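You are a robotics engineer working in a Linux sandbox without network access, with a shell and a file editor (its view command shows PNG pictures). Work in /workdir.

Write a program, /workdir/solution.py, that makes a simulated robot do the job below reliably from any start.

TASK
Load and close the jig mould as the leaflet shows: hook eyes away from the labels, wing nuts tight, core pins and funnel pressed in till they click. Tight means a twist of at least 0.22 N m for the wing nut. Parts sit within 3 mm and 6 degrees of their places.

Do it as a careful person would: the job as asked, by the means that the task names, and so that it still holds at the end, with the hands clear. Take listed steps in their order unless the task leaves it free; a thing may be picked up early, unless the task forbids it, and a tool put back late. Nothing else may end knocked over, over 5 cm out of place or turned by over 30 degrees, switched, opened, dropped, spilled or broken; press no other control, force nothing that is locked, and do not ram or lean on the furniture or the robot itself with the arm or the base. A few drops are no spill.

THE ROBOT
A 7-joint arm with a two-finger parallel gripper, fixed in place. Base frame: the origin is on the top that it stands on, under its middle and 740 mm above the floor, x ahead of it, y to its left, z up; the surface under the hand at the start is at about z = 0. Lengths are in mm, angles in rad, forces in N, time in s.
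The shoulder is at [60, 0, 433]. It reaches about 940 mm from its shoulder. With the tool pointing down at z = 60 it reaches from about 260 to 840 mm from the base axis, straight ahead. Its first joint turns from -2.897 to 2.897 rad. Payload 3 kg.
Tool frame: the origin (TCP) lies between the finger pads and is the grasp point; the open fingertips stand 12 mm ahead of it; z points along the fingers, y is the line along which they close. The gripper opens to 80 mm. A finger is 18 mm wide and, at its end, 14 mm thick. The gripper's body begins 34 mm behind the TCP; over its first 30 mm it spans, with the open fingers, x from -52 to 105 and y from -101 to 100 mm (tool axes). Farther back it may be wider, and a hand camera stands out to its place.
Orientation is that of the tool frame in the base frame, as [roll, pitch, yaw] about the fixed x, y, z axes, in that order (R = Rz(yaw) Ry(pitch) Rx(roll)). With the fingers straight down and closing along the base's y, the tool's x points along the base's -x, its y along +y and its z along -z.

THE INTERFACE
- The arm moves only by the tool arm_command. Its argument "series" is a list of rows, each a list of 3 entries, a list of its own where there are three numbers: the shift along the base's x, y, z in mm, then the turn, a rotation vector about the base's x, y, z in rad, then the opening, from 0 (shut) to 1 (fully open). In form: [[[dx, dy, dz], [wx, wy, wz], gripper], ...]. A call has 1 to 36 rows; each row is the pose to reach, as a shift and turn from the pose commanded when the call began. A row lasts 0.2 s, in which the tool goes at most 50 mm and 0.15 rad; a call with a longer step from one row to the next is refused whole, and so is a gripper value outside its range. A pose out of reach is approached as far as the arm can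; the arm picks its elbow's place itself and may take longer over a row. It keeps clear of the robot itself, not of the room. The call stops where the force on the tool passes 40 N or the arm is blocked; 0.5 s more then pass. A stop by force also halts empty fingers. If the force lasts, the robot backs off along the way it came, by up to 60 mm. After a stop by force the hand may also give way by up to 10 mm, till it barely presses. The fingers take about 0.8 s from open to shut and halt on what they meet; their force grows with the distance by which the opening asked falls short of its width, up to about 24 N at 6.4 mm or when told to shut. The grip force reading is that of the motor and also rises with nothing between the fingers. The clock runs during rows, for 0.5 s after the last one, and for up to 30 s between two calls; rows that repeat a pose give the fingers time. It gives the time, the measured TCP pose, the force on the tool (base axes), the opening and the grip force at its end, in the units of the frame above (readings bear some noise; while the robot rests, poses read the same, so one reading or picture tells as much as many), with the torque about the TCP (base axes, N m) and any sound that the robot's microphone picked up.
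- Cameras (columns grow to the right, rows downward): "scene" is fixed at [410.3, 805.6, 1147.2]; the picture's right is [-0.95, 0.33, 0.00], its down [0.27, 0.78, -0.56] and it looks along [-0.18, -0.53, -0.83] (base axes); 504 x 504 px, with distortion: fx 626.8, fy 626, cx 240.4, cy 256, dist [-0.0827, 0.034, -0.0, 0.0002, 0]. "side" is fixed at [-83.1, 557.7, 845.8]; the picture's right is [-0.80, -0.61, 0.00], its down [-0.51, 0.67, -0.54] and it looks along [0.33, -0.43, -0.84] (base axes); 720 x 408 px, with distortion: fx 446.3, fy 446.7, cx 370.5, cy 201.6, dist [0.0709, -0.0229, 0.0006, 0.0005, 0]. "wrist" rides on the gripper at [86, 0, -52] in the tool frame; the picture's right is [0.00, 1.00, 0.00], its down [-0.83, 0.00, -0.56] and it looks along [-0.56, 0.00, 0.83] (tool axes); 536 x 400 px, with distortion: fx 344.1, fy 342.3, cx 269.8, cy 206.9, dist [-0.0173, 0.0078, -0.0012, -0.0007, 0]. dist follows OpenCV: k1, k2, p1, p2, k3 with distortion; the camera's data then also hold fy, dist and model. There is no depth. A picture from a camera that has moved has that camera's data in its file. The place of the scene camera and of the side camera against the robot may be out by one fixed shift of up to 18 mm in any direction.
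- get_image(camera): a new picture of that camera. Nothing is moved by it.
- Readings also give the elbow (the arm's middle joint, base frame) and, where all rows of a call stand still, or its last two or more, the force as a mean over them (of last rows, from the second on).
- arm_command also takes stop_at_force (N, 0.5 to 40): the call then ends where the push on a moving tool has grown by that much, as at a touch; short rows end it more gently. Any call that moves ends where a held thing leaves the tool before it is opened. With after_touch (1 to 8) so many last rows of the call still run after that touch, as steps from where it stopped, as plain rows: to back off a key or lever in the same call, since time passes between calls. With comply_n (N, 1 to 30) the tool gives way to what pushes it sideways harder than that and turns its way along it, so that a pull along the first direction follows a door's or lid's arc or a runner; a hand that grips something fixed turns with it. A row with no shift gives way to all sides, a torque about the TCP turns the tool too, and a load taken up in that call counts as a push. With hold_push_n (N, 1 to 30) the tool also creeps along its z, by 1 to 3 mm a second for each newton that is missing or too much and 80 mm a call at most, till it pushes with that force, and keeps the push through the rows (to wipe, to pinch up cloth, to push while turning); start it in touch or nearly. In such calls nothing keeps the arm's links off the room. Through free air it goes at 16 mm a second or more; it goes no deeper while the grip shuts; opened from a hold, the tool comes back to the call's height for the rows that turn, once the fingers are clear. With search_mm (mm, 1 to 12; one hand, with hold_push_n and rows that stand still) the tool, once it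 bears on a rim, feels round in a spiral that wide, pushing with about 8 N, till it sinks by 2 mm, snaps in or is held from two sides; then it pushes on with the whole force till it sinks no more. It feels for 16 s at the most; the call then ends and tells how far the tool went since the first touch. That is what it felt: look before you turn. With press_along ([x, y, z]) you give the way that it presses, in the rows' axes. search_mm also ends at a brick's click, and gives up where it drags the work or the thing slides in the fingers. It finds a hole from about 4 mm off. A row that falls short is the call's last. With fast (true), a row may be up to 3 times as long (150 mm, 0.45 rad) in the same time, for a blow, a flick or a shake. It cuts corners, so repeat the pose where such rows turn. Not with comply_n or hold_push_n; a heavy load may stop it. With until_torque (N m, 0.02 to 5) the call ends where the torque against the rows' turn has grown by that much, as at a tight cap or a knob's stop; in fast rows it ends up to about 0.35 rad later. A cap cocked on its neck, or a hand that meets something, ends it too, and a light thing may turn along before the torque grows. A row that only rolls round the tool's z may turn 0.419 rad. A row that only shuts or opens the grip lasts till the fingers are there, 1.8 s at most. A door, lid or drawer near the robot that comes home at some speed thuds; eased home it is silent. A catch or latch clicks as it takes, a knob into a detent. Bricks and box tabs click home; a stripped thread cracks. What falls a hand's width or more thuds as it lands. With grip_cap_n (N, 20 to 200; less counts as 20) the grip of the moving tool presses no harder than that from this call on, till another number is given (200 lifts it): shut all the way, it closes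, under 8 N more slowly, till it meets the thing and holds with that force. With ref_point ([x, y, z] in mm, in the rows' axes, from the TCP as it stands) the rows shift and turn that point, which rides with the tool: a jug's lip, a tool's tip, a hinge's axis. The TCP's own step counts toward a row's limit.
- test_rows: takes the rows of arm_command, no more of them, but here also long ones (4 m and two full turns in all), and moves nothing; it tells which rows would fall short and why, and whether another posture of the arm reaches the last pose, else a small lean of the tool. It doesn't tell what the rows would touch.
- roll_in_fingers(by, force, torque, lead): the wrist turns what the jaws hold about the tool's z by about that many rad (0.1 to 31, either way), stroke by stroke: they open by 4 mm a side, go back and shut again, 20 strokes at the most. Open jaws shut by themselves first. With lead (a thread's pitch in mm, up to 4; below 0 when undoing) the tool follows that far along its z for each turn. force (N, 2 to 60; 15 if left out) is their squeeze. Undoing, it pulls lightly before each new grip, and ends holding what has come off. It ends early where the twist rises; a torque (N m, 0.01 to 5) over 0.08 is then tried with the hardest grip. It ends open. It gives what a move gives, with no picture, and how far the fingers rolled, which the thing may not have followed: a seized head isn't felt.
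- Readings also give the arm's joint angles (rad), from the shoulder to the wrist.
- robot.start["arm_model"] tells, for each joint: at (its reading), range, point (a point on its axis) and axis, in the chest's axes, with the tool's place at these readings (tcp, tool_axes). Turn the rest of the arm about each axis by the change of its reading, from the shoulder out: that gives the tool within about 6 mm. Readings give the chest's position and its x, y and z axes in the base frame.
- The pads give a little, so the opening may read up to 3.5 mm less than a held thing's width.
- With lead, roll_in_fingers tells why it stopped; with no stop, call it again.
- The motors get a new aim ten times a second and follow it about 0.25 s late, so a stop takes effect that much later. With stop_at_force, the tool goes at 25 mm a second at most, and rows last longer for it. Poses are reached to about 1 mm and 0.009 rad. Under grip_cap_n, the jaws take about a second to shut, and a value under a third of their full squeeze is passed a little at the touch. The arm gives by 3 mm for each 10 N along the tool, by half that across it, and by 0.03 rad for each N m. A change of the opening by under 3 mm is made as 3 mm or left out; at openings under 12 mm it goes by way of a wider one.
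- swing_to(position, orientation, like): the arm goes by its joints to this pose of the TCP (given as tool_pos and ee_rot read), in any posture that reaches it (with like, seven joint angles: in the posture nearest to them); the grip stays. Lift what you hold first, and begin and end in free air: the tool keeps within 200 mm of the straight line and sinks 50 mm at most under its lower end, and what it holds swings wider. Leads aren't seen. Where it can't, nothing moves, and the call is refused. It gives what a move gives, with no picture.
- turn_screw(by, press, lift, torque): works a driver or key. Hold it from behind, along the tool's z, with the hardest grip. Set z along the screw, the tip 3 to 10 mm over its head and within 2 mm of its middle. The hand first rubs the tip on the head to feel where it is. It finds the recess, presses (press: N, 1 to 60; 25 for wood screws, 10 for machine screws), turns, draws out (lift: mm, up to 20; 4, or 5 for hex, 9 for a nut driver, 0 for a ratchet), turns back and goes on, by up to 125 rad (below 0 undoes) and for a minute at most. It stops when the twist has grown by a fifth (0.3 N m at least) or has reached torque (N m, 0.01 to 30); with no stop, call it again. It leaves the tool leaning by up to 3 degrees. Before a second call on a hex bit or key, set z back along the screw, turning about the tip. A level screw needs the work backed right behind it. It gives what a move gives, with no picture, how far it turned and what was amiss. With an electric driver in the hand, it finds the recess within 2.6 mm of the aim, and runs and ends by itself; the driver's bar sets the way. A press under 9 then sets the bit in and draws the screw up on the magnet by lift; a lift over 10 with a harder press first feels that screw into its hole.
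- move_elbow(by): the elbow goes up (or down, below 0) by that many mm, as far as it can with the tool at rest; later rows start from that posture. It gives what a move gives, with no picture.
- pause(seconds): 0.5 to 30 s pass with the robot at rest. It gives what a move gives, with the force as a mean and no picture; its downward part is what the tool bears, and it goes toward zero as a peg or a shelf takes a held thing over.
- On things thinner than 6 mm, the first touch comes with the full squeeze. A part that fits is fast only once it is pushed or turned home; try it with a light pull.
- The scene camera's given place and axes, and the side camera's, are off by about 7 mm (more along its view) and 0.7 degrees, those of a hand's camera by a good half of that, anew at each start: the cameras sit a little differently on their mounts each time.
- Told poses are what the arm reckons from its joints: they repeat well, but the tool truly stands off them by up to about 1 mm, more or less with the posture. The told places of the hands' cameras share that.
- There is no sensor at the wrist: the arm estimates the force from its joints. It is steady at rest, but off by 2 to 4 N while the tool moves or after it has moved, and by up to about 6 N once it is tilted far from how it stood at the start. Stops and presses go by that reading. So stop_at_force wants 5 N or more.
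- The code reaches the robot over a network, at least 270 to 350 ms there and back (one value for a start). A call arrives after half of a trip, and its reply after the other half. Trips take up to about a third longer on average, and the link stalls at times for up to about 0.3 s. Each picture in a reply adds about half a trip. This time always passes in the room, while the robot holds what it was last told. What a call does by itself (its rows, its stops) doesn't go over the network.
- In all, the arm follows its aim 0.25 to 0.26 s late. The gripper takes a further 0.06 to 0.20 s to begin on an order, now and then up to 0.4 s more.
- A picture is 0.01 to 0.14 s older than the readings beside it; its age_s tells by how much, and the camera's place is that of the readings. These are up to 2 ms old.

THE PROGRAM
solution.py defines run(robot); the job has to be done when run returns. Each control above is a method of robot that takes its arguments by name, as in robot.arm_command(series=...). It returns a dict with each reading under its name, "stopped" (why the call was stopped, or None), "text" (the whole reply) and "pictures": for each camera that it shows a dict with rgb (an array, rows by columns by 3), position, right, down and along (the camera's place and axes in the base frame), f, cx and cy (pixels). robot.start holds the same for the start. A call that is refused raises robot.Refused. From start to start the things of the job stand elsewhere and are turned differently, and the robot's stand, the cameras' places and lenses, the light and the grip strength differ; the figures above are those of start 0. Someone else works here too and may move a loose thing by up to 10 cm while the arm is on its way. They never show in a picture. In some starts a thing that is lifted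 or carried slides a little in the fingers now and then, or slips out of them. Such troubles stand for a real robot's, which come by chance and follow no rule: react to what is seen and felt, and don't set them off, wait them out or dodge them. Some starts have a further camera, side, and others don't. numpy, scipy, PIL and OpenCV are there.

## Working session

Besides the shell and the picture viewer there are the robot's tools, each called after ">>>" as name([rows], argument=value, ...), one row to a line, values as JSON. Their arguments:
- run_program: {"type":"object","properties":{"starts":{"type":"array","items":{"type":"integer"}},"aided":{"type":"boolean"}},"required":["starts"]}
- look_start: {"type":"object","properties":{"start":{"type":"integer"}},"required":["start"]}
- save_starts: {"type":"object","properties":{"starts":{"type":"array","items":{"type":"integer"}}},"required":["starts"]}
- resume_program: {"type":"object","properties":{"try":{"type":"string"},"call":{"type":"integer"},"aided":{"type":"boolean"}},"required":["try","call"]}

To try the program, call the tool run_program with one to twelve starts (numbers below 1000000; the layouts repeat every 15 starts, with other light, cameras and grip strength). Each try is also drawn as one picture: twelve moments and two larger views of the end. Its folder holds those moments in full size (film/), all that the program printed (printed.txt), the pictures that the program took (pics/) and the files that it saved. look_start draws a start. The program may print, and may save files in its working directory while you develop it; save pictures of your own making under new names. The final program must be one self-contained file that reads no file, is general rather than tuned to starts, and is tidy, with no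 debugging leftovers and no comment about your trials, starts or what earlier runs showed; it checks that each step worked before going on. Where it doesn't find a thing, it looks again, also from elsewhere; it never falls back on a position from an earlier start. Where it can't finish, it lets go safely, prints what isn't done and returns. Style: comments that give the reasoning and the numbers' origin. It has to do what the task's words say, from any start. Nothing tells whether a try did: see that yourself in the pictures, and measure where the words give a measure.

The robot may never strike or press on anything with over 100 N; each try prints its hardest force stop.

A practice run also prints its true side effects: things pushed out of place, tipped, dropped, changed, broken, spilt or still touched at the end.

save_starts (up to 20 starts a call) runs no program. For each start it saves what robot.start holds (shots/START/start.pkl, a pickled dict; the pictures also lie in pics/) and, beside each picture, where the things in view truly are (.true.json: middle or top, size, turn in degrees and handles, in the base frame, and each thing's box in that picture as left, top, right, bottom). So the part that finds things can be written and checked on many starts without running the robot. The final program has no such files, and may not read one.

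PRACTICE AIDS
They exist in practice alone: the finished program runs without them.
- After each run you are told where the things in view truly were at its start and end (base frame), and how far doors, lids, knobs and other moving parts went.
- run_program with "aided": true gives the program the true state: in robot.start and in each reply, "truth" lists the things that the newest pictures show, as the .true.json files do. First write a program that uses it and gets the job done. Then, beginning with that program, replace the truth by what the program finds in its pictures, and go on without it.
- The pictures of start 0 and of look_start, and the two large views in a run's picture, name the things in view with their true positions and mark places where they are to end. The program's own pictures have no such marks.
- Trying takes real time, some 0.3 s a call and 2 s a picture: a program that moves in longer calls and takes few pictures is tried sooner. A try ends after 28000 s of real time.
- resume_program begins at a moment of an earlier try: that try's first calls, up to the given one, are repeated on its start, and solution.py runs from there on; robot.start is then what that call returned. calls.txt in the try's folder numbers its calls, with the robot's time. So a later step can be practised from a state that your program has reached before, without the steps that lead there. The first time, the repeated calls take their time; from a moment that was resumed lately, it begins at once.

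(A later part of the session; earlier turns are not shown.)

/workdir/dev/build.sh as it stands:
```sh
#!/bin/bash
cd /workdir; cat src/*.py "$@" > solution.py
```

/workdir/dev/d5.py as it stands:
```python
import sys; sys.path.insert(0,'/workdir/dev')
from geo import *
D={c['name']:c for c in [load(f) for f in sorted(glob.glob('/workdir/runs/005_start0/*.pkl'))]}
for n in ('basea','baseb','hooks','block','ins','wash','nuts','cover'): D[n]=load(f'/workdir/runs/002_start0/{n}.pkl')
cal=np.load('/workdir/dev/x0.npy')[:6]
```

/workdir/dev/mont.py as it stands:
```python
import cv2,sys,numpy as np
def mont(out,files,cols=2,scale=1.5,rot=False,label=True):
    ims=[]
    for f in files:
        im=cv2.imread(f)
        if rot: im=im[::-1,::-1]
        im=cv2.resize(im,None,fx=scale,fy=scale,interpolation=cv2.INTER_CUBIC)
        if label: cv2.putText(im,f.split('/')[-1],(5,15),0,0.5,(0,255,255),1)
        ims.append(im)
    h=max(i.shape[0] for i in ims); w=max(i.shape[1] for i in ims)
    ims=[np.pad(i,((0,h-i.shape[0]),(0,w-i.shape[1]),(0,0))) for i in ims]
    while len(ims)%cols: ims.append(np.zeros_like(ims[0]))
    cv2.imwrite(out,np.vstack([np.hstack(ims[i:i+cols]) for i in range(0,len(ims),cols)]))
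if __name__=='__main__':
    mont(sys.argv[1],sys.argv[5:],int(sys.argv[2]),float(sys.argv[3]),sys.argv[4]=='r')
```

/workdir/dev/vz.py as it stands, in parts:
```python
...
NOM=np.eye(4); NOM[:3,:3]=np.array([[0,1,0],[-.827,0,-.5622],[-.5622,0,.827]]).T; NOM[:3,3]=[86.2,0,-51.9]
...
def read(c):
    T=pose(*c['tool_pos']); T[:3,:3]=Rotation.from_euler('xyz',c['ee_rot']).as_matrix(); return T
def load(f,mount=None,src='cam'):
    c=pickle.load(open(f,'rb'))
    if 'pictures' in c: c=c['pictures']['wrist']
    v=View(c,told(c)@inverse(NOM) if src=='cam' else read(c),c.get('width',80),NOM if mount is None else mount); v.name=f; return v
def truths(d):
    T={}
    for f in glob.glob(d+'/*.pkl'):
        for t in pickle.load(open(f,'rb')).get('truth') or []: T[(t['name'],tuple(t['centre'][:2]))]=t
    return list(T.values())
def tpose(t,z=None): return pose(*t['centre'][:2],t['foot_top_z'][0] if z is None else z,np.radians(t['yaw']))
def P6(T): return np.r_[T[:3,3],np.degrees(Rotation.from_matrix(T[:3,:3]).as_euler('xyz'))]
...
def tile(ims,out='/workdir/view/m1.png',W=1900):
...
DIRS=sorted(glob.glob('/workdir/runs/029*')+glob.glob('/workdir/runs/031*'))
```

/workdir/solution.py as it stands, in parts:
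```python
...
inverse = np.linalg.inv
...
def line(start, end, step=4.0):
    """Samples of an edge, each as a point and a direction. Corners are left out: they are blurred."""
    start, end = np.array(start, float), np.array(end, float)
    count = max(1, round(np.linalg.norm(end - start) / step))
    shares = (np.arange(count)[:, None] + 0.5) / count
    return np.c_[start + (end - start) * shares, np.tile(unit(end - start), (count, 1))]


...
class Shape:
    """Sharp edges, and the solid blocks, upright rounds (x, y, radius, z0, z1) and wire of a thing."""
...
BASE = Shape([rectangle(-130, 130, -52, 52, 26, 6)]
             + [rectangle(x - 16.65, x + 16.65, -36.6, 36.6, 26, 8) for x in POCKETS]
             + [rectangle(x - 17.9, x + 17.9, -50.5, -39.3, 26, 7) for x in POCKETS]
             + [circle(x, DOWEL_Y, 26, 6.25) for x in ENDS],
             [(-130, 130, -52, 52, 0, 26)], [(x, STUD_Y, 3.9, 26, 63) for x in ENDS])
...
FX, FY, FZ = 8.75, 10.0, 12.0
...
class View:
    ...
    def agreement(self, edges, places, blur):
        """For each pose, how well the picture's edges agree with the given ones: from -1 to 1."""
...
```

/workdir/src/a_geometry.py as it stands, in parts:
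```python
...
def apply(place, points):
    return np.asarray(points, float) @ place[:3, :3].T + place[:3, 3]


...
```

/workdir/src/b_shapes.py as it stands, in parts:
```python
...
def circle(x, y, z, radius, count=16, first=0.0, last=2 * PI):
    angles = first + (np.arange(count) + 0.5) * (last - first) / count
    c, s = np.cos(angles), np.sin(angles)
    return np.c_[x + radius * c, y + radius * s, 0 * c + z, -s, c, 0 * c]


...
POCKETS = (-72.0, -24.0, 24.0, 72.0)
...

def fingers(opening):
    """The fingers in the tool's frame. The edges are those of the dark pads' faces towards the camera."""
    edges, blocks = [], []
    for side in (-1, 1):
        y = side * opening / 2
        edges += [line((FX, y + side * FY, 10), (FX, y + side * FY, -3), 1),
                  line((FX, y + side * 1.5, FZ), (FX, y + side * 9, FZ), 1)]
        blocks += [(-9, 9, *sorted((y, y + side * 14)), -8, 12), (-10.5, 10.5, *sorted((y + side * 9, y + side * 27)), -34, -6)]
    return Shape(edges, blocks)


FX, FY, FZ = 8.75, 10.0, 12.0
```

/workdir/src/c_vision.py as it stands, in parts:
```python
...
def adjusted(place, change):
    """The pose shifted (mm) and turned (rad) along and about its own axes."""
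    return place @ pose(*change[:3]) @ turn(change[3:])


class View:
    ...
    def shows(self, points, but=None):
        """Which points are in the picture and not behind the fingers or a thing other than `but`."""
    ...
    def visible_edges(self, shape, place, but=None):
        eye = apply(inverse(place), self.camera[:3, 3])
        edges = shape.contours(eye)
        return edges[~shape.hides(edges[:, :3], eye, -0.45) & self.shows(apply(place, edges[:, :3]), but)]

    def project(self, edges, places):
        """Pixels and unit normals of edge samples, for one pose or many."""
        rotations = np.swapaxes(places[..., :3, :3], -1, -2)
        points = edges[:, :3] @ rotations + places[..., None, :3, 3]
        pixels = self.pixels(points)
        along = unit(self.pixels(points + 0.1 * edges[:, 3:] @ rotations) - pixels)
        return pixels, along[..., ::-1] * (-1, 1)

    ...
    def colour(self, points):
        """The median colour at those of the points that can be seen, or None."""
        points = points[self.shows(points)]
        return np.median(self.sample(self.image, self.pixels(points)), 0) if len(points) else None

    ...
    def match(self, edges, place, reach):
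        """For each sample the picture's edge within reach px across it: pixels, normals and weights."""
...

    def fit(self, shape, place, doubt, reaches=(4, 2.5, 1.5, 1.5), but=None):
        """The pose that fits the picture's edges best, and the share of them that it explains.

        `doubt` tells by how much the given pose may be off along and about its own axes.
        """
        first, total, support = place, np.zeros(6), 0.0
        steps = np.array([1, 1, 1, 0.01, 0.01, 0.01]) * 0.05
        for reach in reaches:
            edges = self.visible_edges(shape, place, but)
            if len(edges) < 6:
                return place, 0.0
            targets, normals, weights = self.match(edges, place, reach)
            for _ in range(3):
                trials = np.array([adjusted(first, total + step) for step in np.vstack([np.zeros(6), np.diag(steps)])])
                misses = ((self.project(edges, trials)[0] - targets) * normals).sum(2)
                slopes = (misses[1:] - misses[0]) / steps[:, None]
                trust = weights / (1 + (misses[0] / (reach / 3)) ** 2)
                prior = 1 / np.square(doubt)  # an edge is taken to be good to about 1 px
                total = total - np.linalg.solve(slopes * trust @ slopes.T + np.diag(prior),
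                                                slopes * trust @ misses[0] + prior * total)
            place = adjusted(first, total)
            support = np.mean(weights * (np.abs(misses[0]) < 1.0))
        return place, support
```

View /workdir/start0/pics/000_scene.png

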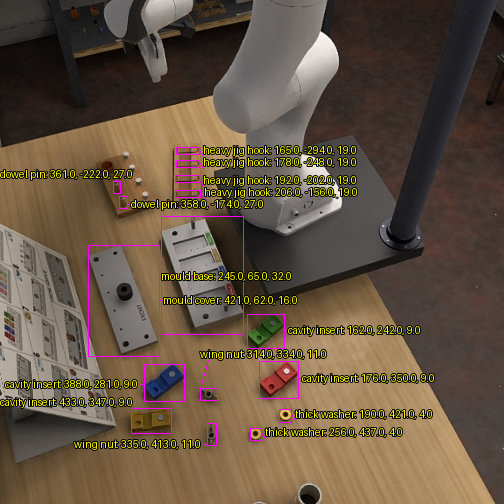

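```bash
cd /workdir; ls runs/031_start16 runs/005_start0 runs/007_start0 runs/010_start0 runs/012_start0 runs/013_start0 runs/014_start0 runs/020_start0 runs/021_start0 runs/025_start0 | tr '\n' ' '; cat dev/topng.py; python3 - <<'E'
import pickle
c=pickle.load(open('/workdir/runs/031_start16/t2.pkl','rb'))
print(c.keys())
for t in c['truth'][:40]: print({k:v for k,v in t.items() if k in('name','centre','yaw','size','foot_top_z')})
E
```

```text
runs/005_start0: b00.pkl b00.png b01.pkl b01.png b02.pkl b02.png b10.pkl b10.png b11.pkl b11.png b12.pkl b12.png b20.pkl b20.png b21.pkl b21.png b22.pkl b22.png b30.pkl b30.png b31.pkl b31.png b32.pkl b32.png blk0.pkl blk0.png blk1.pkl blk1.png blk2.pkl blk2.png blk3.pkl blk3.png blk4.pkl blk4.png blk5.pkl blk5.png calls.txt cv0.pkl cv0.png cv1.pkl cv1.png cv2.pkl cv2.png cv3.pkl cv3.png film film.png hk0.pkl hk0.png hk1.pkl hk1.png hk2.pkl hk2.png in0.pkl in0.png in1.pkl in1.png in2.pkl in2.png in3.pkl in3.png in4.pkl in4.png nt0.pkl nt0.png nt1.pkl nt1.png nt2.pkl nt2.png nt3.pkl nt3.png nt4.pkl nt4.png pics pl0.pkl pl0.png pl1.pkl pl1.png pl2.pkl pl2.png printed.txt solution.py ws0.pkl ws0.png ws1.pkl ws1.png ws2.pkl ws2.png  runs/007_start0: calls.txt film film.png i1a.pkl i1a.png i1b.pkl i1b.png i1c.pkl i1c.png i1d.pkl i1d.png i1e.pkl i1e.png i1f.pkl i1f.png i1g.pkl i1g.png i2a.pkl i2a.png i2b.pkl i2b.png i2c.pkl i2c.png i2d.pkl i2d.png i2e.pkl i2e.png i2f.pkl i2f.png i2g.pkl i2g.png pics printed.txt solution.py  runs/010_start0: allins.pkl allins.png calls.txt film film.png h0d.pkl h0d.png h0e.pkl h0e.png h0f.pkl h0f.png h0g.pkl h0g.png h1d.pkl h1d.png h1e.pkl h1e.png h1f.pkl h1f.png h1g.pkl h1g.png h2d.pkl h2d.png h2e.pkl h2e.png h2f.pkl h2f.png h2g.pkl h2g.png h3d.pkl h3d.png h3e.pkl h3e.png h3f.pkl h3f.png h3g.pkl h3g.png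 pics printed.txt solution.py  runs/012_start0: calls.txt d0a.pkl d0a.png d0b.pkl d0b.png d0c.pkl d0c.png d0d.pkl d0d.png d0e.pkl d0e.png d0f.pkl d0f.png film film.png h0e.pkl h0e.png h0f.pkl h0f.png h0g.pkl h0g.png h1e.pkl h1e.png h1f.pkl h1f.png h1g.pkl h1g.png h2e.pkl h2e.png h2f.pkl h2f.png h2g.pkl h2g.png h3e.pkl h3e.png h3f.pkl h3f.png h3g.pkl h3g.png hooksA.pkl hooksA.png hooksB.pkl hooksB.png pics printed.txt solution.py  runs/013_start0: c0.pkl c0.png c1.pkl c1.png c2.pkl c2.png c3.pkl c3.png c4.pkl c4.png calls.txt d1b.pkl d1b.png d1c.pkl d1c.png d1d.pkl d1d.png d1e.pkl d1e.png d1f.pkl d1f.png d1g.pkl d1g.png film film.png pics printed.txt solution.py  runs/014_start0: c5.pkl c5.png calls.txt coverA.pkl coverA.png coverB.pkl coverB.png film film.png n0a.pkl n0a.png n0c.pkl n0c.png n0d.pkl n0d.png n0e.pkl n0e.png pics printed.txt solution.py w0a.pkl w0a.png w0c.pkl w0c.png w0d.pkl w0d.png w0e.pkl w0e.png w0g.pkl w0g.png w1a.pkl w1a.png w1c.pkl w1c.png w1d.pkl w1d.png w1e.pkl w1e.png w1g.pkl w1g.png  runs/020_start0: calls.txt d0g.pkl d0g.png d1g.pkl d1g.png film film.png h0e.pkl h0e.png h0g.pkl h0g.png h1e.pkl h1e.png h1g.pkl h1g.png h2e.pkl h2e.png h2g.pkl h2g.png h3e.pkl h3e.png h3g.pkl h3g.png hooksA.pkl hooksA.png hooksB.pkl hooksB.png pics printed.txt solution.py w0g.pkl w0g.png w1g.pkl w1g.png  runs/021_start0: calls.txt film film.png n0a.pkl n0a.png n0b.pkl n0b.png n0c.pkl n0c.png n1a.pkl n1a.png n1b.pkl n1b.png n1c.pkl n1c.png pics printed.txt solution.py  runs/025_start0: calls.txt fa.pkl fa.png fb.pkl fb.png fc.pkl fc.png fd.pkl fd.png fe.pkl fe.png fg.pkl fg.png film film.png p0b.pkl p0b.png p0c.pkl p0c.png p0d.pkl p0d.png p0e.pkl p0e.png p0g.pkl p0g.png p1b.pkl p1b.png p1c.pkl p1c.png p1d.pkl p1d.png p1e.pkl p1e.png p1g.pkl p1g.png p2b.pkl p2b.png p2c.pkl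 p2c.png p2d.pkl p2d.png p2e.pkl p2e.png p2g.pkl p2g.png p3b.pkl p3b.png p3c.pkl p3c.png p3d.pkl p3d.png p3e.pkl p3e.png p3g.pkl p3g.png pics printed.txt solution.py  runs/031_start16: b0.pkl b0.png b1.pkl b1.png b2.pkl b2.png b3.pkl b3.png b4.pkl b4.png b5.pkl b5.png b6.pkl b6.png b7.pkl b7.png calls.txt film film.png pics printed.txt solution.py t0.pkl t0.png t1.pkl t1.png t2.pkl t2.png t3.pkl t3.png t4.pkl t4.png z0.pkl z0.png z1.pkl z1.png z2.pkl z2.png z3.pkl z3.png z4.pkl z4.png import pickle,cv2,glob,sys,os
for d in sys.argv[1:]:
  for f in glob.glob(d+'/*.pkl'):
    if not os.path.exists(f[:-4]+'.png'): cv2.imwrite(f[:-4]+'.png',pickle.load(open(f,'rb'))['rgb'][:,:,::-1])
dict_keys(['position', 'right', 'down', 'along', 'f', 'cx', 'cy', 'fy', 'dist', 'model', 'age_s', 'rgb', 'tool_pos', 'ee_rot', 'q', 'width', 'truth'])
{'name': 'mould base', 'centre': [245.0, 65.0, 32.0], 'size': [260.0, 104.0, 63.0], 'yaw': -90.0, 'foot_top_z': [0.0, 63.0]}
{'name': 'cavity insert', 'centre': [105.0, 227.0, 9.0], 'size': [32.0, 72.0, 18.0], 'yaw': -86.0, 'foot_top_z': [0.0, 18.0]}
{'name': 'heavy jig hook', 'centre': [102.0, -178.0, 19.0], 'size': [21.0, 56.0, 3.0], 'yaw': -60.0, 'foot_top_z': [18.0, 21.0]}
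{'name': 'cavity insert', 'centre': [376.0, 261.0, 9.0], 'size': [32.0, 72.0, 18.0], 'yaw': -106.0, 'foot_top_z': [0.0, 18.0]}
{'name': 'heavy jig hook', 'centre': [126.0, -220.0, 19.0], 'size': [21.0, 56.0, 3.0], 'yaw': -60.0, 'foot_top_z': [18.0, 21.0]}
{'name': 'cavity insert', 'centre': [328.0, 361.0, 9.0], 'size': [32.0, 72.0, 18.0], 'yaw': -87.0, 'foot_top_z': [0.0, 18.0]}
{'name': 'heavy jig hook', 'centre': [150.0, -262.0, 19.0], 'size': [21.0, 56.0, 3.0], 'yaw': -60.0, 'foot_top_z': [18.0, 21.0]}
{'name': 'cavity insert', 'centre': [234.0, 242.0, 9.0], 'size': [32.0, 72.0, 18.0], 'yaw': -93.0, 'foot_top_z': [0.0, 18.0]}
{'name': 'heavy jig hook', 'centre': [174.0, -303.0, 19.0], 'size': [21.0, 56.0, 3.0], 'yaw': -60.0, 'foot_top_z': [18.0, 21.0]}
{'name': 'dowel pin', 'centre': [361.0, -151.0, 27.0], 'size': [12.0, 12.0, 40.0], 'yaw': -90.0, 'foot_top_z': [7.0, 47.0]}
{'name': 'dowel pin', 'centre': [361.0, -199.0, 27.0], 'size': [12.0, 12.0, 40.0], 'yaw': -90.0, 'foot_top_z': [7.0, 47.0]}
{'name': 'mould cover', 'centre': [388.0, 69.0, 16.0], 'size': [260.0, 76.0, 32.0], 'yaw': -86.0, 'foot_top_z': [0.0, 32.0]}
{'name': 'thick washer', 'centre': [217.0, 313.0, 4.0], 'size': [22.0, 22.0, 8.0], 'yaw': -116.0, 'foot_top_z': [0.0, 8.0]}
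{'name': 'thick washer', 'centre': [136.0, 312.0, 4.0], 'size': [22.0, 22.0, 8.0], 'yaw': -93.0, 'foot_top_z': [0.0, 8.0]}
{'name': 'wing nut', 'centre': [345.0, 434.0, 11.0], 'size': [38.0, 16.0, 21.0], 'yaw': -39.0, 'foot_top_z': [0.0, 21.0]}
{'name': 'wing nut', 'centre': [431.0, 371.0, 11.0], 'size': [38.0, 16.0, 21.0], 'yaw': -137.0, 'foot_top_z': [0.0, 21.0]}
```

```bash
cd /workdir; python3 dev/mont.py view/m1.png 3 1.2 r runs/031_start16/t?.png runs/031_start16/z?.png runs/031_start16/b0.png runs/031_start16/b5.png
```

```text
(no output)
```

View /workdir/view/m1.png

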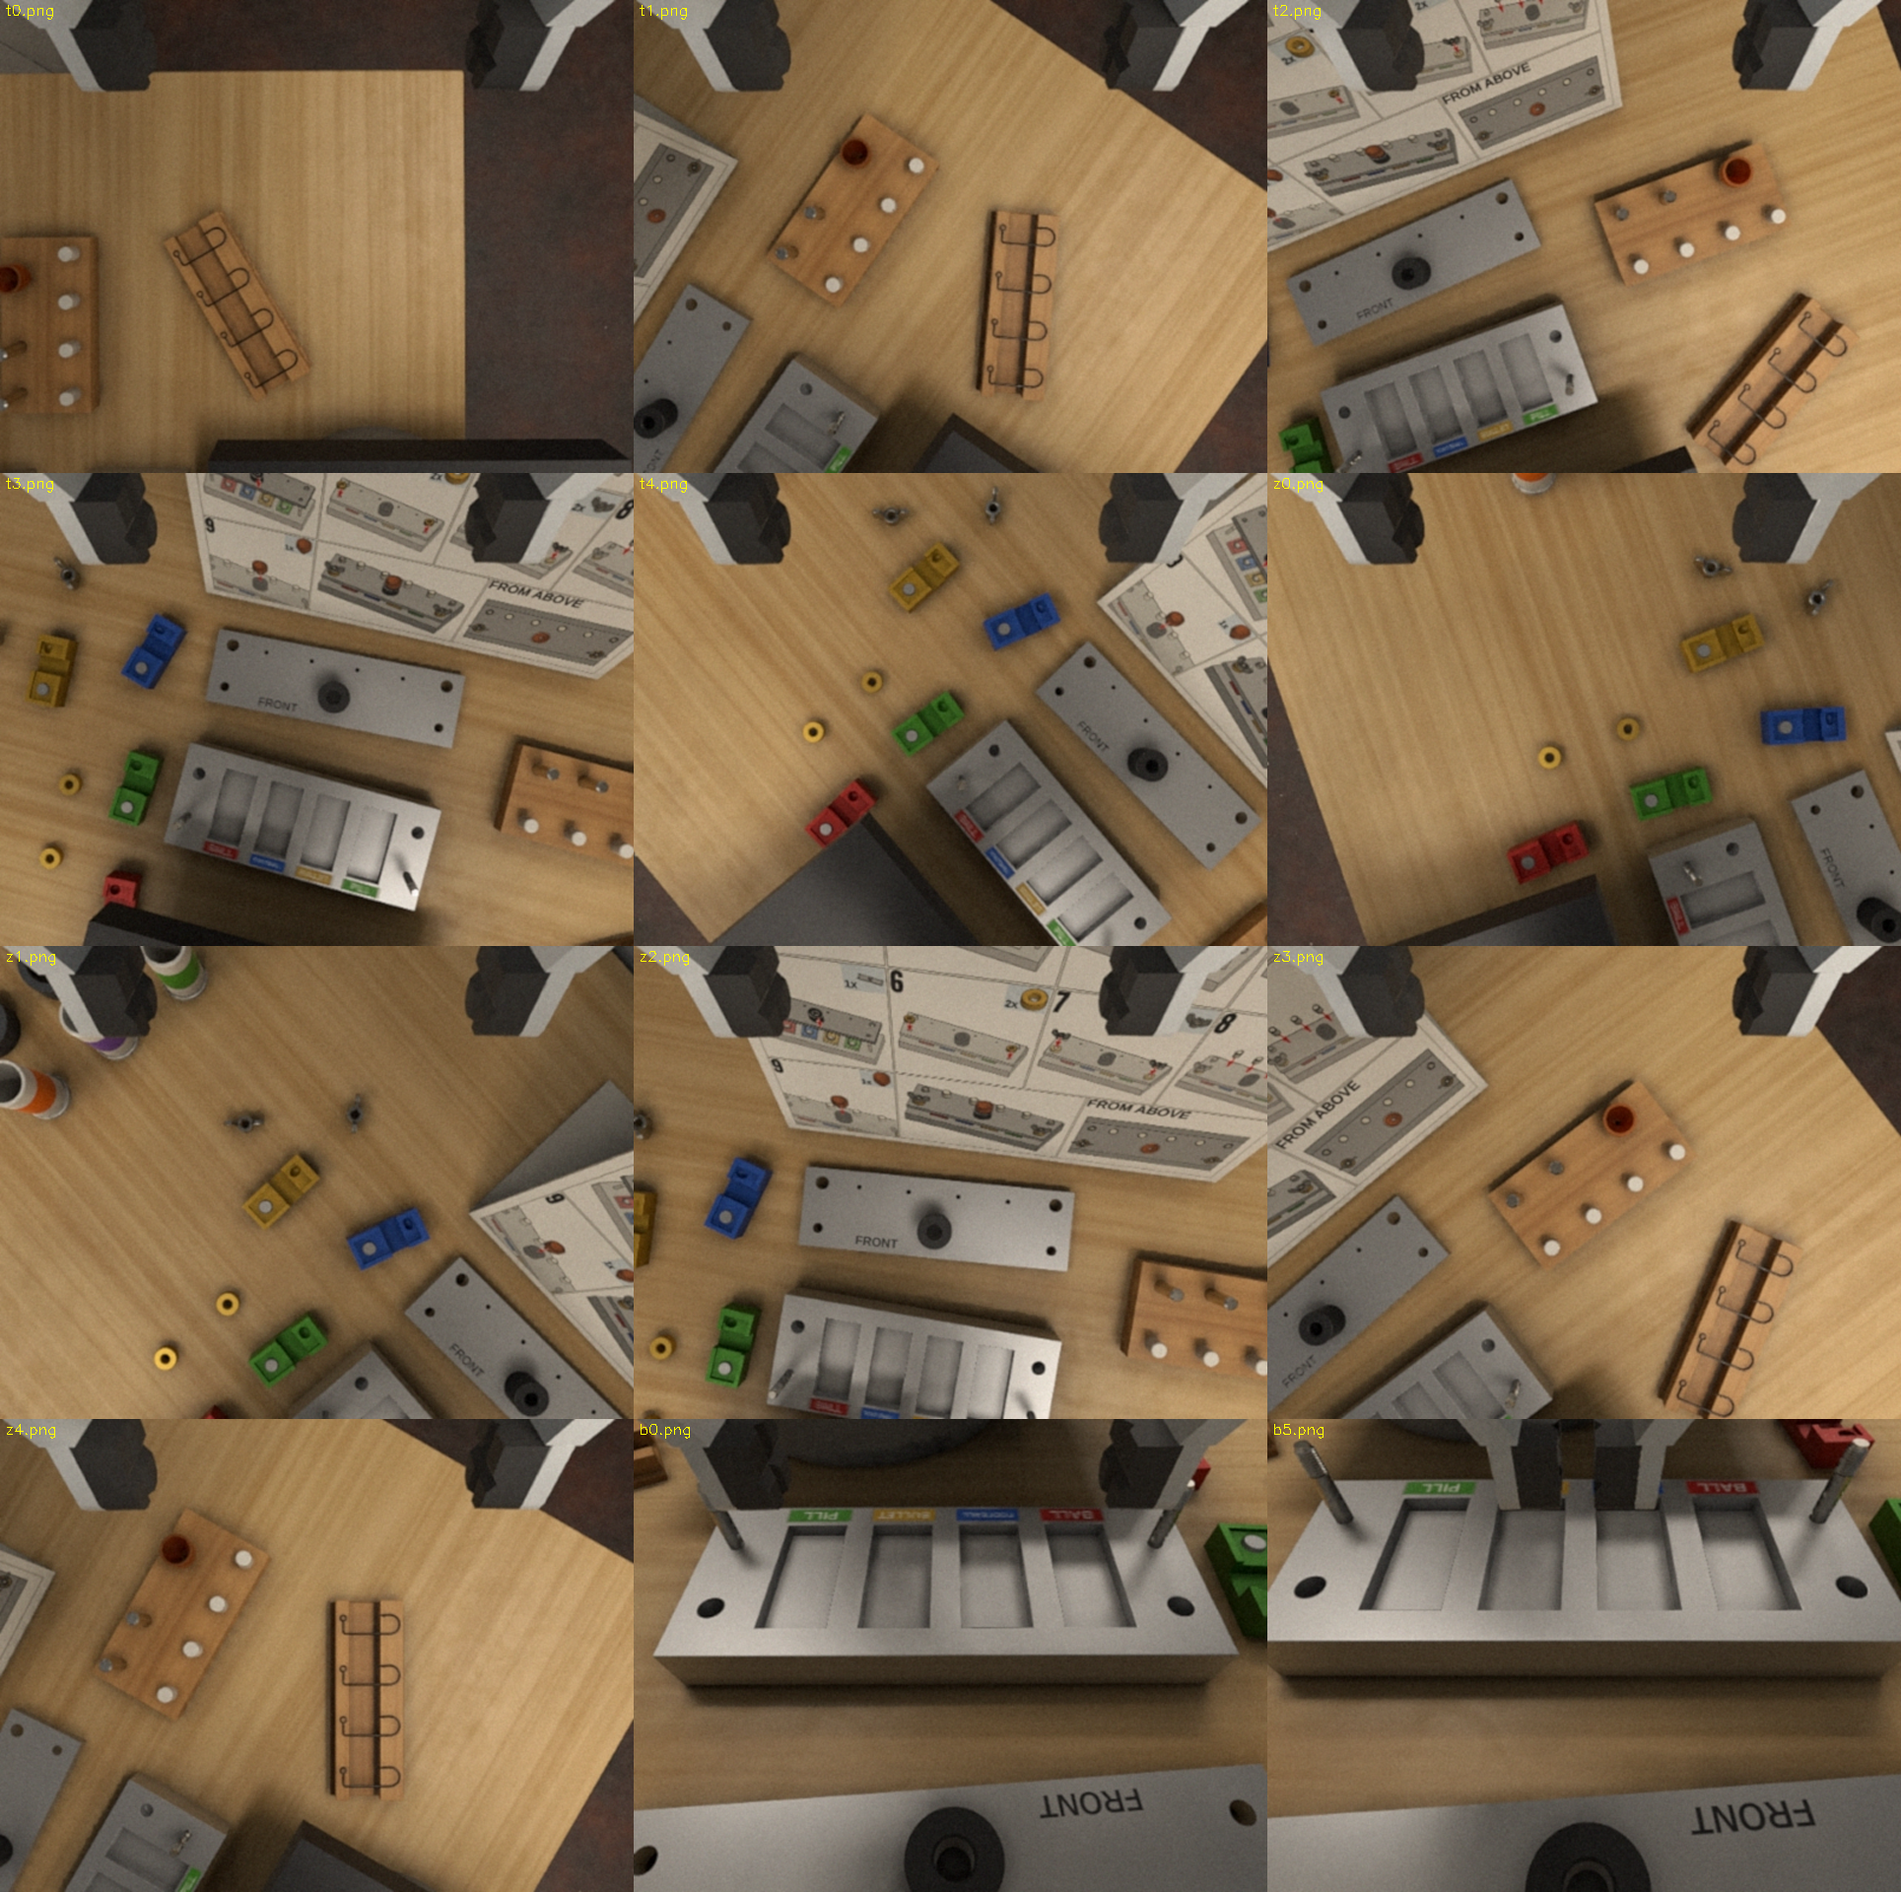

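```bash
cd /workdir; python3 - <<'E'
import re
s=open('src/c_vision.py').read()
i=s.index('    def fit(self, shape, place, doubt')
s=s[:i]+'''    def fit(self, shape, place, doubt, reaches=(4, 2.5, 1.5, 1.5), but=None):
        """The pose that fits the picture's edges best, and the share of them that it explains.

        `doubt` tells by how much the given pose may be off along and about its own axes.
        """
        change, support = fit_edges([(self, shape, lambda change: adjusted(place, change), but)], doubt, reaches)
        return adjusted(place, change), support[0]


def fit_edges(sights, doubt, reaches):
    """The changes, each about as large as its doubt, that lay shapes' edges on those of pictures.

    A sight is (view, shape, the shape's pose as a function of the changes, the thing that it is).
    Also gives the share of each sight's edges that is explained.
    """
    doubt = np.maximum(doubt, 1e-6)
    change, support = np.zeros(len(doubt)), np.zeros(len(sights))
    trials = np.vstack([change, np.diag(0.01 * doubt)])
    for reach in reaches:
        matches = {}
        for k, (view, shape, placing, but) in enumerate(sights):
            edges = view.visible_edges(shape, placing(change), but)
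            if len(edges) >= 6:
                matches[k] = edges, *view.match(edges, placing(change), reach)
        support[:] = 0
        for _ in range(3):
            # In units of the doubt the prior has the weight 1, like an edge that is good to 1 px.
            normal, pull = np.eye(len(doubt)), change / doubt
            for k, (edges, targets, normals, weights) in matches.items():
                view, _, placing, _ = sights[k]
                pixels = view.project(edges, np.array([placing(change + trial) for trial in trials]))[0]
                misses = ((pixels - targets) * normals).sum(2)
                slopes, trust = (misses[1:] - misses[0]) / 0.01, weights / (1 + (misses[0] / (reach / 3)) ** 2)
                normal, pull = normal + slopes * trust @ slopes.T, pull + slopes * trust @ misses[0]
                support[k] = np.mean(weights * (np.abs(misses[0]) < 1.0))
            change = change - doubt * np.linalg.solve(normal, pull)
    return change, support


'''
open('src/c_vision.py','w').write(s)
E
dev/build.sh; cd dev; cat > t5.py <<'E'
from vz import *
ims=[]
for d in DIRS[:3]:
    for k in (0,4,5):
        v=load(d+f'/b{k}.pkl'); im=v.picture['rgb'][::-1,::-1,::-1]
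        x0={0:20,4:100,5:170}[k]
        im=cv2.resize(im[:100,x0:x0+140],None,fx=4.5,fy=4.5,interpolation=cv2.INTER_CUBIC); ims.append((255*(im/255.)**0.6).astype(np.uint8))
tile(ims)
E
python3 t5.py
```

```text
(no output)
```

View /workdir/view/m1.png

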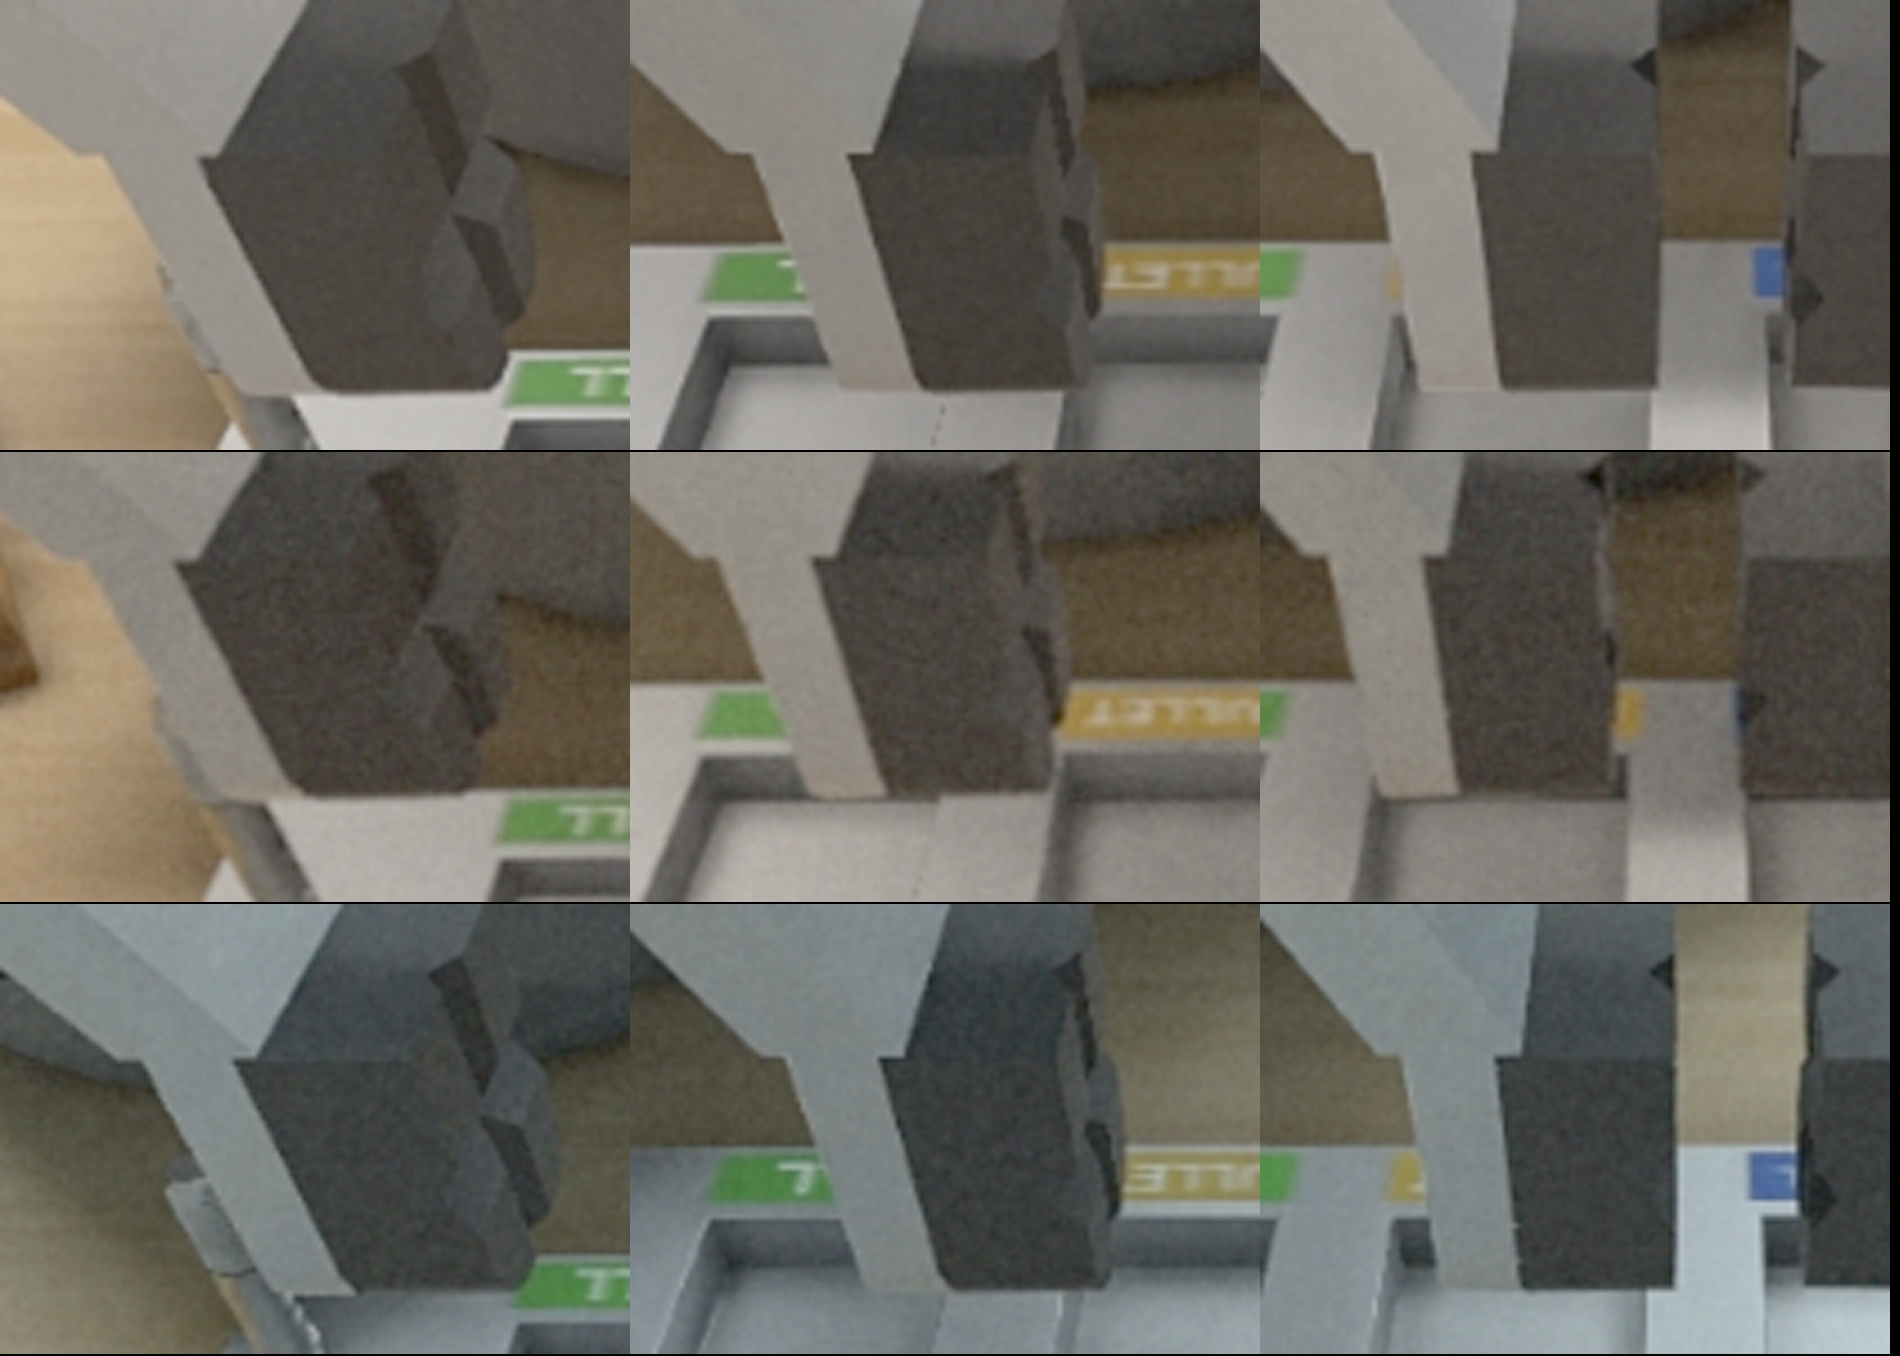

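```bash
cd /workdir/dev; cat > t6.py <<'E'
from vz import *
import solution as S
def fing(opening,FX,FY,FZ,FY2,sl=0):
    e=[]
    for s in(-1,1):
        y=s*opening/2
        e+=[line((FX,y+s*FY,FZ-2),(FX,y+s*(FY+sl),FZ-16),1),line((FX,y+s*2,FZ),(FX,y+s*9,FZ),1)]
        if FY2: e+=[line((FX,y+s*FY2,FZ-2),(FX,y+s*(FY2+sl),FZ-16),2)]
    return Shape(e)
class Pt(Shape):
    pass
ims=[];cal={}
for d in DIRS:
    if not glob.glob(d+'/b7.pkl'): continue
    B0=tpose([t for t in truths(d) if t['name']=='mould base'][0])
    V=[load(f) for f in sorted(glob.glob(d+'/b?.pkl'))]
    def via(v,c): return v.camera@inverse(v.tool@adjusted(M,c[:6]))
    M=NOM
    # coarse from the fingers
    g=[np.r_[x,y,z,0,0,0] for x in np.arange(-6,6.1,1) for y in np.arange(-6,6.1,1) for z in range(-6,7,2)]
    sc=sum(v.agreement(fing(v.opening,8.75,10,9.1,14).edges,[via(v,c)@v.tool for c in g],1.5) for v in (V[0],V[4],V[5]))
    c0=g[np.argmax(sc)]; M=adjusted(NOM,c0)
    for v in V: v.camera=v.tool@M
    t=time.time()
    c,s=fit_edges([(v,BASE,lambda c,v=v:via(v,c)@adjusted(B0,np.r_[c[6:9],0,0,c[9]]),None) for v in V],[3,3,3,.007,.007,.007,.7,.7,.3,.01],(8,6,4,3,2,1.5,1.5))
    M=adjusted(M,c[:6]); cal[d]=M
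    for v in V: v.camera=v.tool@M
    print(d[-2:],c0[:3],P6(inverse(NOM)@M),c[6:9],s,round(time.time()-t,1))
    # finger edges under this mount
    out=[]
    for k in(0,4,5):
        v=V[k]
        for nm,e in(('inner',lambda y,s:line((8.75,y+s*10,7),(8.75,y+s*10,-6),1)),('outer',lambda y,s:line((8.75,y+s*14.5,7),(8.75,y+s*14.5,-6),1)),('bot',lambda y,s:line((8.75,y+s*2,9.1),(8.75,y+s*9,9.1),1))):
            r=[]
            for s in(-1,1):
                sh=Shape([e(s*v.opening/2,s)])
                P,sc=v.fit(sh,v.tool,[0,0,3,0,0,0] if nm=='bot' else [0,3,0,0,0,0],(6,4,2,1.5),v.tool)
                q=(inverse(v.tool)@P)[:3,3]; r.append(q[2] if nm=='bot' else q[1]*s)
            out.append(r)
    print('    ',np.array(out).reshape(3,6).round(1).tolist())
pickle.dump(cal,open('cal.pk','wb'))
E
python3 t6.py
```

```text
15 [2. 1. 0.] [ 2.03  0.94  1.64  0.03 -0.01  0.22] [-0.72 -0.3   0.01] [0.89 0.85 0.89 0.88 0.86 0.85 0.86 0.9 ] 0.4
     [[-0.4, -0.7, 0.0, -0.4, 0.4, 0.3], [-0.4, -0.6, 0.0, -0.3, 0.4, 0.3], [-0.5, -0.7, -0.1, -0.4, 0.3, 0.3]]
16 [-1. -3. -2.] [-1.58 -3.08 -1.09 -0.16  0.32  0.04] [-0.13  0.72  0.02] [0.88 0.83 0.86 0.84 0.86 0.85 0.87 0.9 ] 0.4
     [[-0.6, -0.7, -0.2, -0.4, 0.1, 0.1], [-0.6, -0.6, -0.2, -0.3, 0.1, 0.2], [-0.5, -0.6, -0.1, -0.2, 0.7, 0.6]]
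17 [ 3.  0. -2.] [ 3.2   0.75 -0.12  0.15 -0.11  0.1 ] [0.04 0.95 0.02] [0.92 0.89 0.86 0.74 0.88 0.88 0.88 0.88] 0.4
     [[-0.6, -0.8, -0.3, -0.6, -0.1, -0.3], [-0.6, -0.7, -0.2, -0.4, -0.1, -0.1], [-0.6, -0.6, -0.1, -0.3, -0.1, -0.1]]
18 [-1.  1.  6.] [-0.95  1.06  7.61 -0.24 -0.08 -0.11] [-0.31  0.88  0.01] [0.9  0.91 0.86 0.86 0.89 0.87 0.86 0.88] 0.4
     [[-0.4, -1.0, -0.0, -0.8, 0.2, -0.2], [-0.3, -1.0, 0.1, -0.7, 0.2, 0.2], [-0.3, -1.0, 0.2, -0.7, 0.2, 0.3]]
20 [-1.  3. -2.] [-1.08  2.81 -0.69 -0.   -0.2  -0.21] [0.39 0.38 0.02] [0.86 0.6  0.8  0.89 0.87 0.86 0.85 0.89] 0.4
     [[-0.2, -0.1, 0.1, 0.2, 0.5, 0.6], [-0.5, -0.3, -0.0, 0.2, 0.5, 0.6], [-0.6, -0.3, -0.1, 0.2, 0.5, 0.5]]
24 [-2.  0. -6.] [ 0.02 -0.14 -8.67  0.19 -0.33 -0.18] [ 0.87  0.22 -0.02] [0.86 0.85 0.91 0.89 0.85 0.85 0.81 0.88] 0.4
     [[-0.9, -0.6, -0.5, -0.3, 0.2, 0.2], [-0.7, -0.6, -0.4, -0.4, 0.2, 0.2], [-0.7, -0.5, -0.3, -0.2, 0.2, 0.3]]
28 [ 0.  1. -6.] [-0.26  0.84 -4.02 -0.18  0.13 -0.06] [ 0.55 -1.    0.02] [0.88 0.9  0.87 0.87 0.84 0.81 0.85 0.88] 0.4
     [[-0.7, -0.7, -0.3, -0.3, 0.1, -0.2], [-0.8, -0.7, -0.3, -0.3, 0.0, 0.0], [-0.7, -0.7, -0.2, -0.3, 0.0, 0.1]]
```

```bash
cd /workdir; python3 - <<'E'
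s=open('src/b_shapes.py').read()
i=s.index('def fingers(opening)')
s=s[:i]+'''def fingers(opening):
    """The fingers in the tool's frame. The edges are those of their faces towards the camera."""
    edges, blocks = [], []
    for side in (-1, 1):
        y = side * opening / 2
        edges += [line((8.75, y + side * out, 7), (8.75, y + side * out, -6), 1.3) for out in (9.4, 14.25)]
        edges.append(line((8.75, y + side * 2, 9.3), (8.75, y + side * 9, 9.3), 0.7))
        blocks += [(-9, 9, *sorted((y, y + side * 14.5)), -8, 10),
                   (-10.5, 10.5, *sorted((y + side * 4, y + side * 27)), -34, -6)]
    return Shape(edges, blocks)


'''
open('src/b_shapes.py','w').write(s)
E
dev/build.sh; cd dev; cat > t7.py <<'E'
from vz import *
cal=pickle.load(open('cal.pk','rb'))
def feat(c): return np.stack([c[...,0]-c[...,1],c[...,2]-c[...,1],c.mean(-1)],-1)
R={}
for d in DIRS:
    if d not in cal: continue
    T=truths(d); W=[]
    for f in sorted(glob.glob(d+'/[tz]?.pkl')):
        v=load(f,cal[d]); F=feat(v.image)
        w=np.median(F[::4,::4].reshape(-1,3),0)
        W.append(w)
        for t in T:
            P=tpose(t); n=t['name']
            pts={'cavity insert':[('ins',[[x,y,16] for x in(-13,13) for y in(-30,-20,-10,25)]),('post',[[0,-20,18]])],'mould base':[('base',[[x,y,26] for x in(-100,-48,0,48,100) for y in(-30,0,45)])]+[('lab%d'%k,[[x+dx,-45+dy,26] for dx in(-16,-8,0,8,16) for dy in(-4,4)]) for k,x in enumerate(POCKETS)],
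              'mould cover':[('cover',[[x,y,10] for x in(-100,-48,48,100) for y in(-10,0,30)]),('boss',circle(0,-10,31,11)[:,:3])],'thick washer':[('washer',circle(0,0,8,7.7)[:,:3]),('whole',[[0,0,8]])],'wing nut':[('nut',circle(0,0,10,5)[:,:3])],'dowel pin':[('dowel',[[0,0,40]])]}.get(n,[])
            for nm,p in pts:
                p=apply(P,p)
                if v.shows(p).all() and (p[0,0]>175 or abs(p[0,1]-45)>230):
                    c=feat(v.colour(p))-w
                    if nm=='ins': nm='red' if c[0]>.35 else 'blue' if c[1]>.5 else 'green' if c[0]<-.3 else 'yellow'
                    R.setdefault(nm,[]).append(c)
    print(d[-2:],np.median(W,0),np.std(W,0))
for k,x in R.items(): print(k.ljust(7),len(x),np.percentile(x,5,0),np.median(x,0),np.percentile(x,95,0))
E
python3 t7.py
```

```text
15 [ 0.19 -0.32  4.74] [0.01 0.02 0.08]
16 [ 0.2  -0.35  4.75] [0.04 0.07 0.11]
17 [ 0.05 -0.25  4.64] [0.01 0.02 0.09]
18 [ 0.21 -0.34  4.62] [0.01 0.02 0.1 ]
20 [ 0.21 -0.37  4.7 ] [0.01 0.02 0.06]
24 [ 0.18 -0.3   4.77] [0.03 0.06 0.08]
28 [ 0.21 -0.35  4.83] [0.04 0.07 0.12]
dowel   79 [-0.18  0.02 -0.38] [-0.15  0.26 -0.22] [-0.01  0.3  -0.04]
base    18 [-0.17  0.23 -0.03] [-0.16  0.28  0.07] [-0.12  0.29  0.47]
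lab1    23 [-0.42  0.43 -0.57] [-0.32  0.62 -0.25] [-0.24  0.73  0.11]
lab2    21 [-0.07 -0.15 -0.28] [-0.03 -0.04 -0.  ] [-0.01  0.07  0.14]
lab3    20 [-0.44 -0.12 -0.27] [-0.36 -0.02 -0.09] [-0.27  0.09  0.17]
cover   24 [-0.17  0.07 -0.05] [-0.15  0.27  0.07] [-0.04  0.29  0.15]
boss    43 [-0.18  0.12 -1.02] [-0.16  0.3  -0.86] [-0.06  0.32 -0.73]
lab0    30 [ 0.11  0.22 -0.7 ] [ 0.25  0.26 -0.21] [0.41 0.28 0.07]
post    118 [-0.18  0.22 -0.07] [-0.16  0.29  0.11] [-0.13  0.32  0.59]
blue    34 [-0.61  0.67 -0.55] [-0.57  0.87 -0.47] [-0.46  0.9  -0.35]
nut     43 [-0.14  0.15 -0.62] [-0.11  0.2  -0.51] [-0.07  0.25 -0.39]
red     17 [ 0.75  0.14 -0.46] [ 0.81  0.22 -0.26] [ 0.91  0.26 -0.18]
yellow  31 [ 0.04 -0.67 -0.42] [ 0.06 -0.54 -0.28] [ 0.08 -0.47 -0.09]
washer  54 [ 0.   -0.4  -0.27] [ 0.04 -0.37 -0.02] [ 0.05 -0.32  0.38]
whole   55 [ 0.01 -0.77 -1.48] [ 0.1  -0.31 -1.1 ] [ 0.19 -0.02 -0.68]
green   25 [-0.69 -0.61 -0.56] [-0.65 -0.51 -0.48] [-0.59 -0.45 -0.28]
```

```bash
cd /workdir; python3 dev/mont.py view/m1.png 4 0.9 r runs/005_start0/{blk0,blk1,blk2,blk4,hk0,hk1,nt0,nt1,nt3,ws0,in0,in2}.png; cat dev/leaf.py | head -40
```

```text
import sys; sys.path.insert(0,'/workdir/dev')
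from d5 import *
from scipy.optimize import minimize
V=[D[n] for n in ('cv0','cv1','cv2','cv3')]
def tex(c,x,U,W):
    x0,yaw,tilt=x; u=np.array([np.cos(yaw),np.sin(yaw),0]); n=np.array([-u[1],u[0],0]); v=n*np.sin(tilt)+[0,0,np.cos(tilt)]
    P=np.array([x0,65,0])+U[...,None]*u+W[...,None]*v
    uv=proj(c,P,cal).astype(np.float32); g=cv2.remap(cv2.GaussianBlur(c['img'].mean(2),(0,0),1.5),uv[...,0],uv[...,1],cv2.INTER_LINEAR)
    ok=(uv[...,0]>0)&(uv[...,0]<535)&(uv[...,1]>0)&(uv[...,1]<399)&~((uv[...,1]>298)&((uv[...,0]<145)|(uv[...,0]>395)))
    return g,ok
U,W=np.meshgrid(np.arange(-150,150,1.5),np.arange(8,120,1.5))
def cost(x):
    T=[tex(c,x,U,W) for c in V]; s=0
    for i in range(4):
        for j in range(i):
            m=T[i][1]&T[j][1]
            if m.sum()>300: s-=np.corrcoef(T[i][0][m],T[j][0][m])[0,1]
    return s
best=min(((cost([x,np.radians(y),np.radians(t)]),x,y,t) for x in range(484,505,4) for y in (-92,-89,-86) for t in range(10,50,5)))
print(best)
s=minimize(lambda z:cost([z[0],*np.radians(z[1:])]),best[1:],method='Nelder-Mead'); print(s.x,s.fun)
x=[s.x[0],*np.radians(s.x[1:])]
import json
c=pickle.load(open('/workdir/shots/0/start.pkl','rb'))['pictures']['side']; c['R']=np.array([c['right'],c['down'],c['along']]); c['dist']=np.array(c['dist'])
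u=np.array([np.cos(x[1]),np.sin(x[1]),0]); n=np.array([-u[1],u[0],0]); v=n*np.sin(x[2])+[0,0,np.cos(x[2])]; N=np.cross(u,v); o=np.array([x[0],65,0])
for uv in [((1794-1656)/1.15,(568-469)/1.15),((1914-1656)/1.15,(706-469)/1.15),((2080-1656)/1.15,(575-469)/1.15)]:
    p,d=ray(c,[uv],np.zeros(6)); X=p+d[0]*((o-p)@N)/(d[0]@N); print(X,(X-o)@u,(X-o)@v)
```

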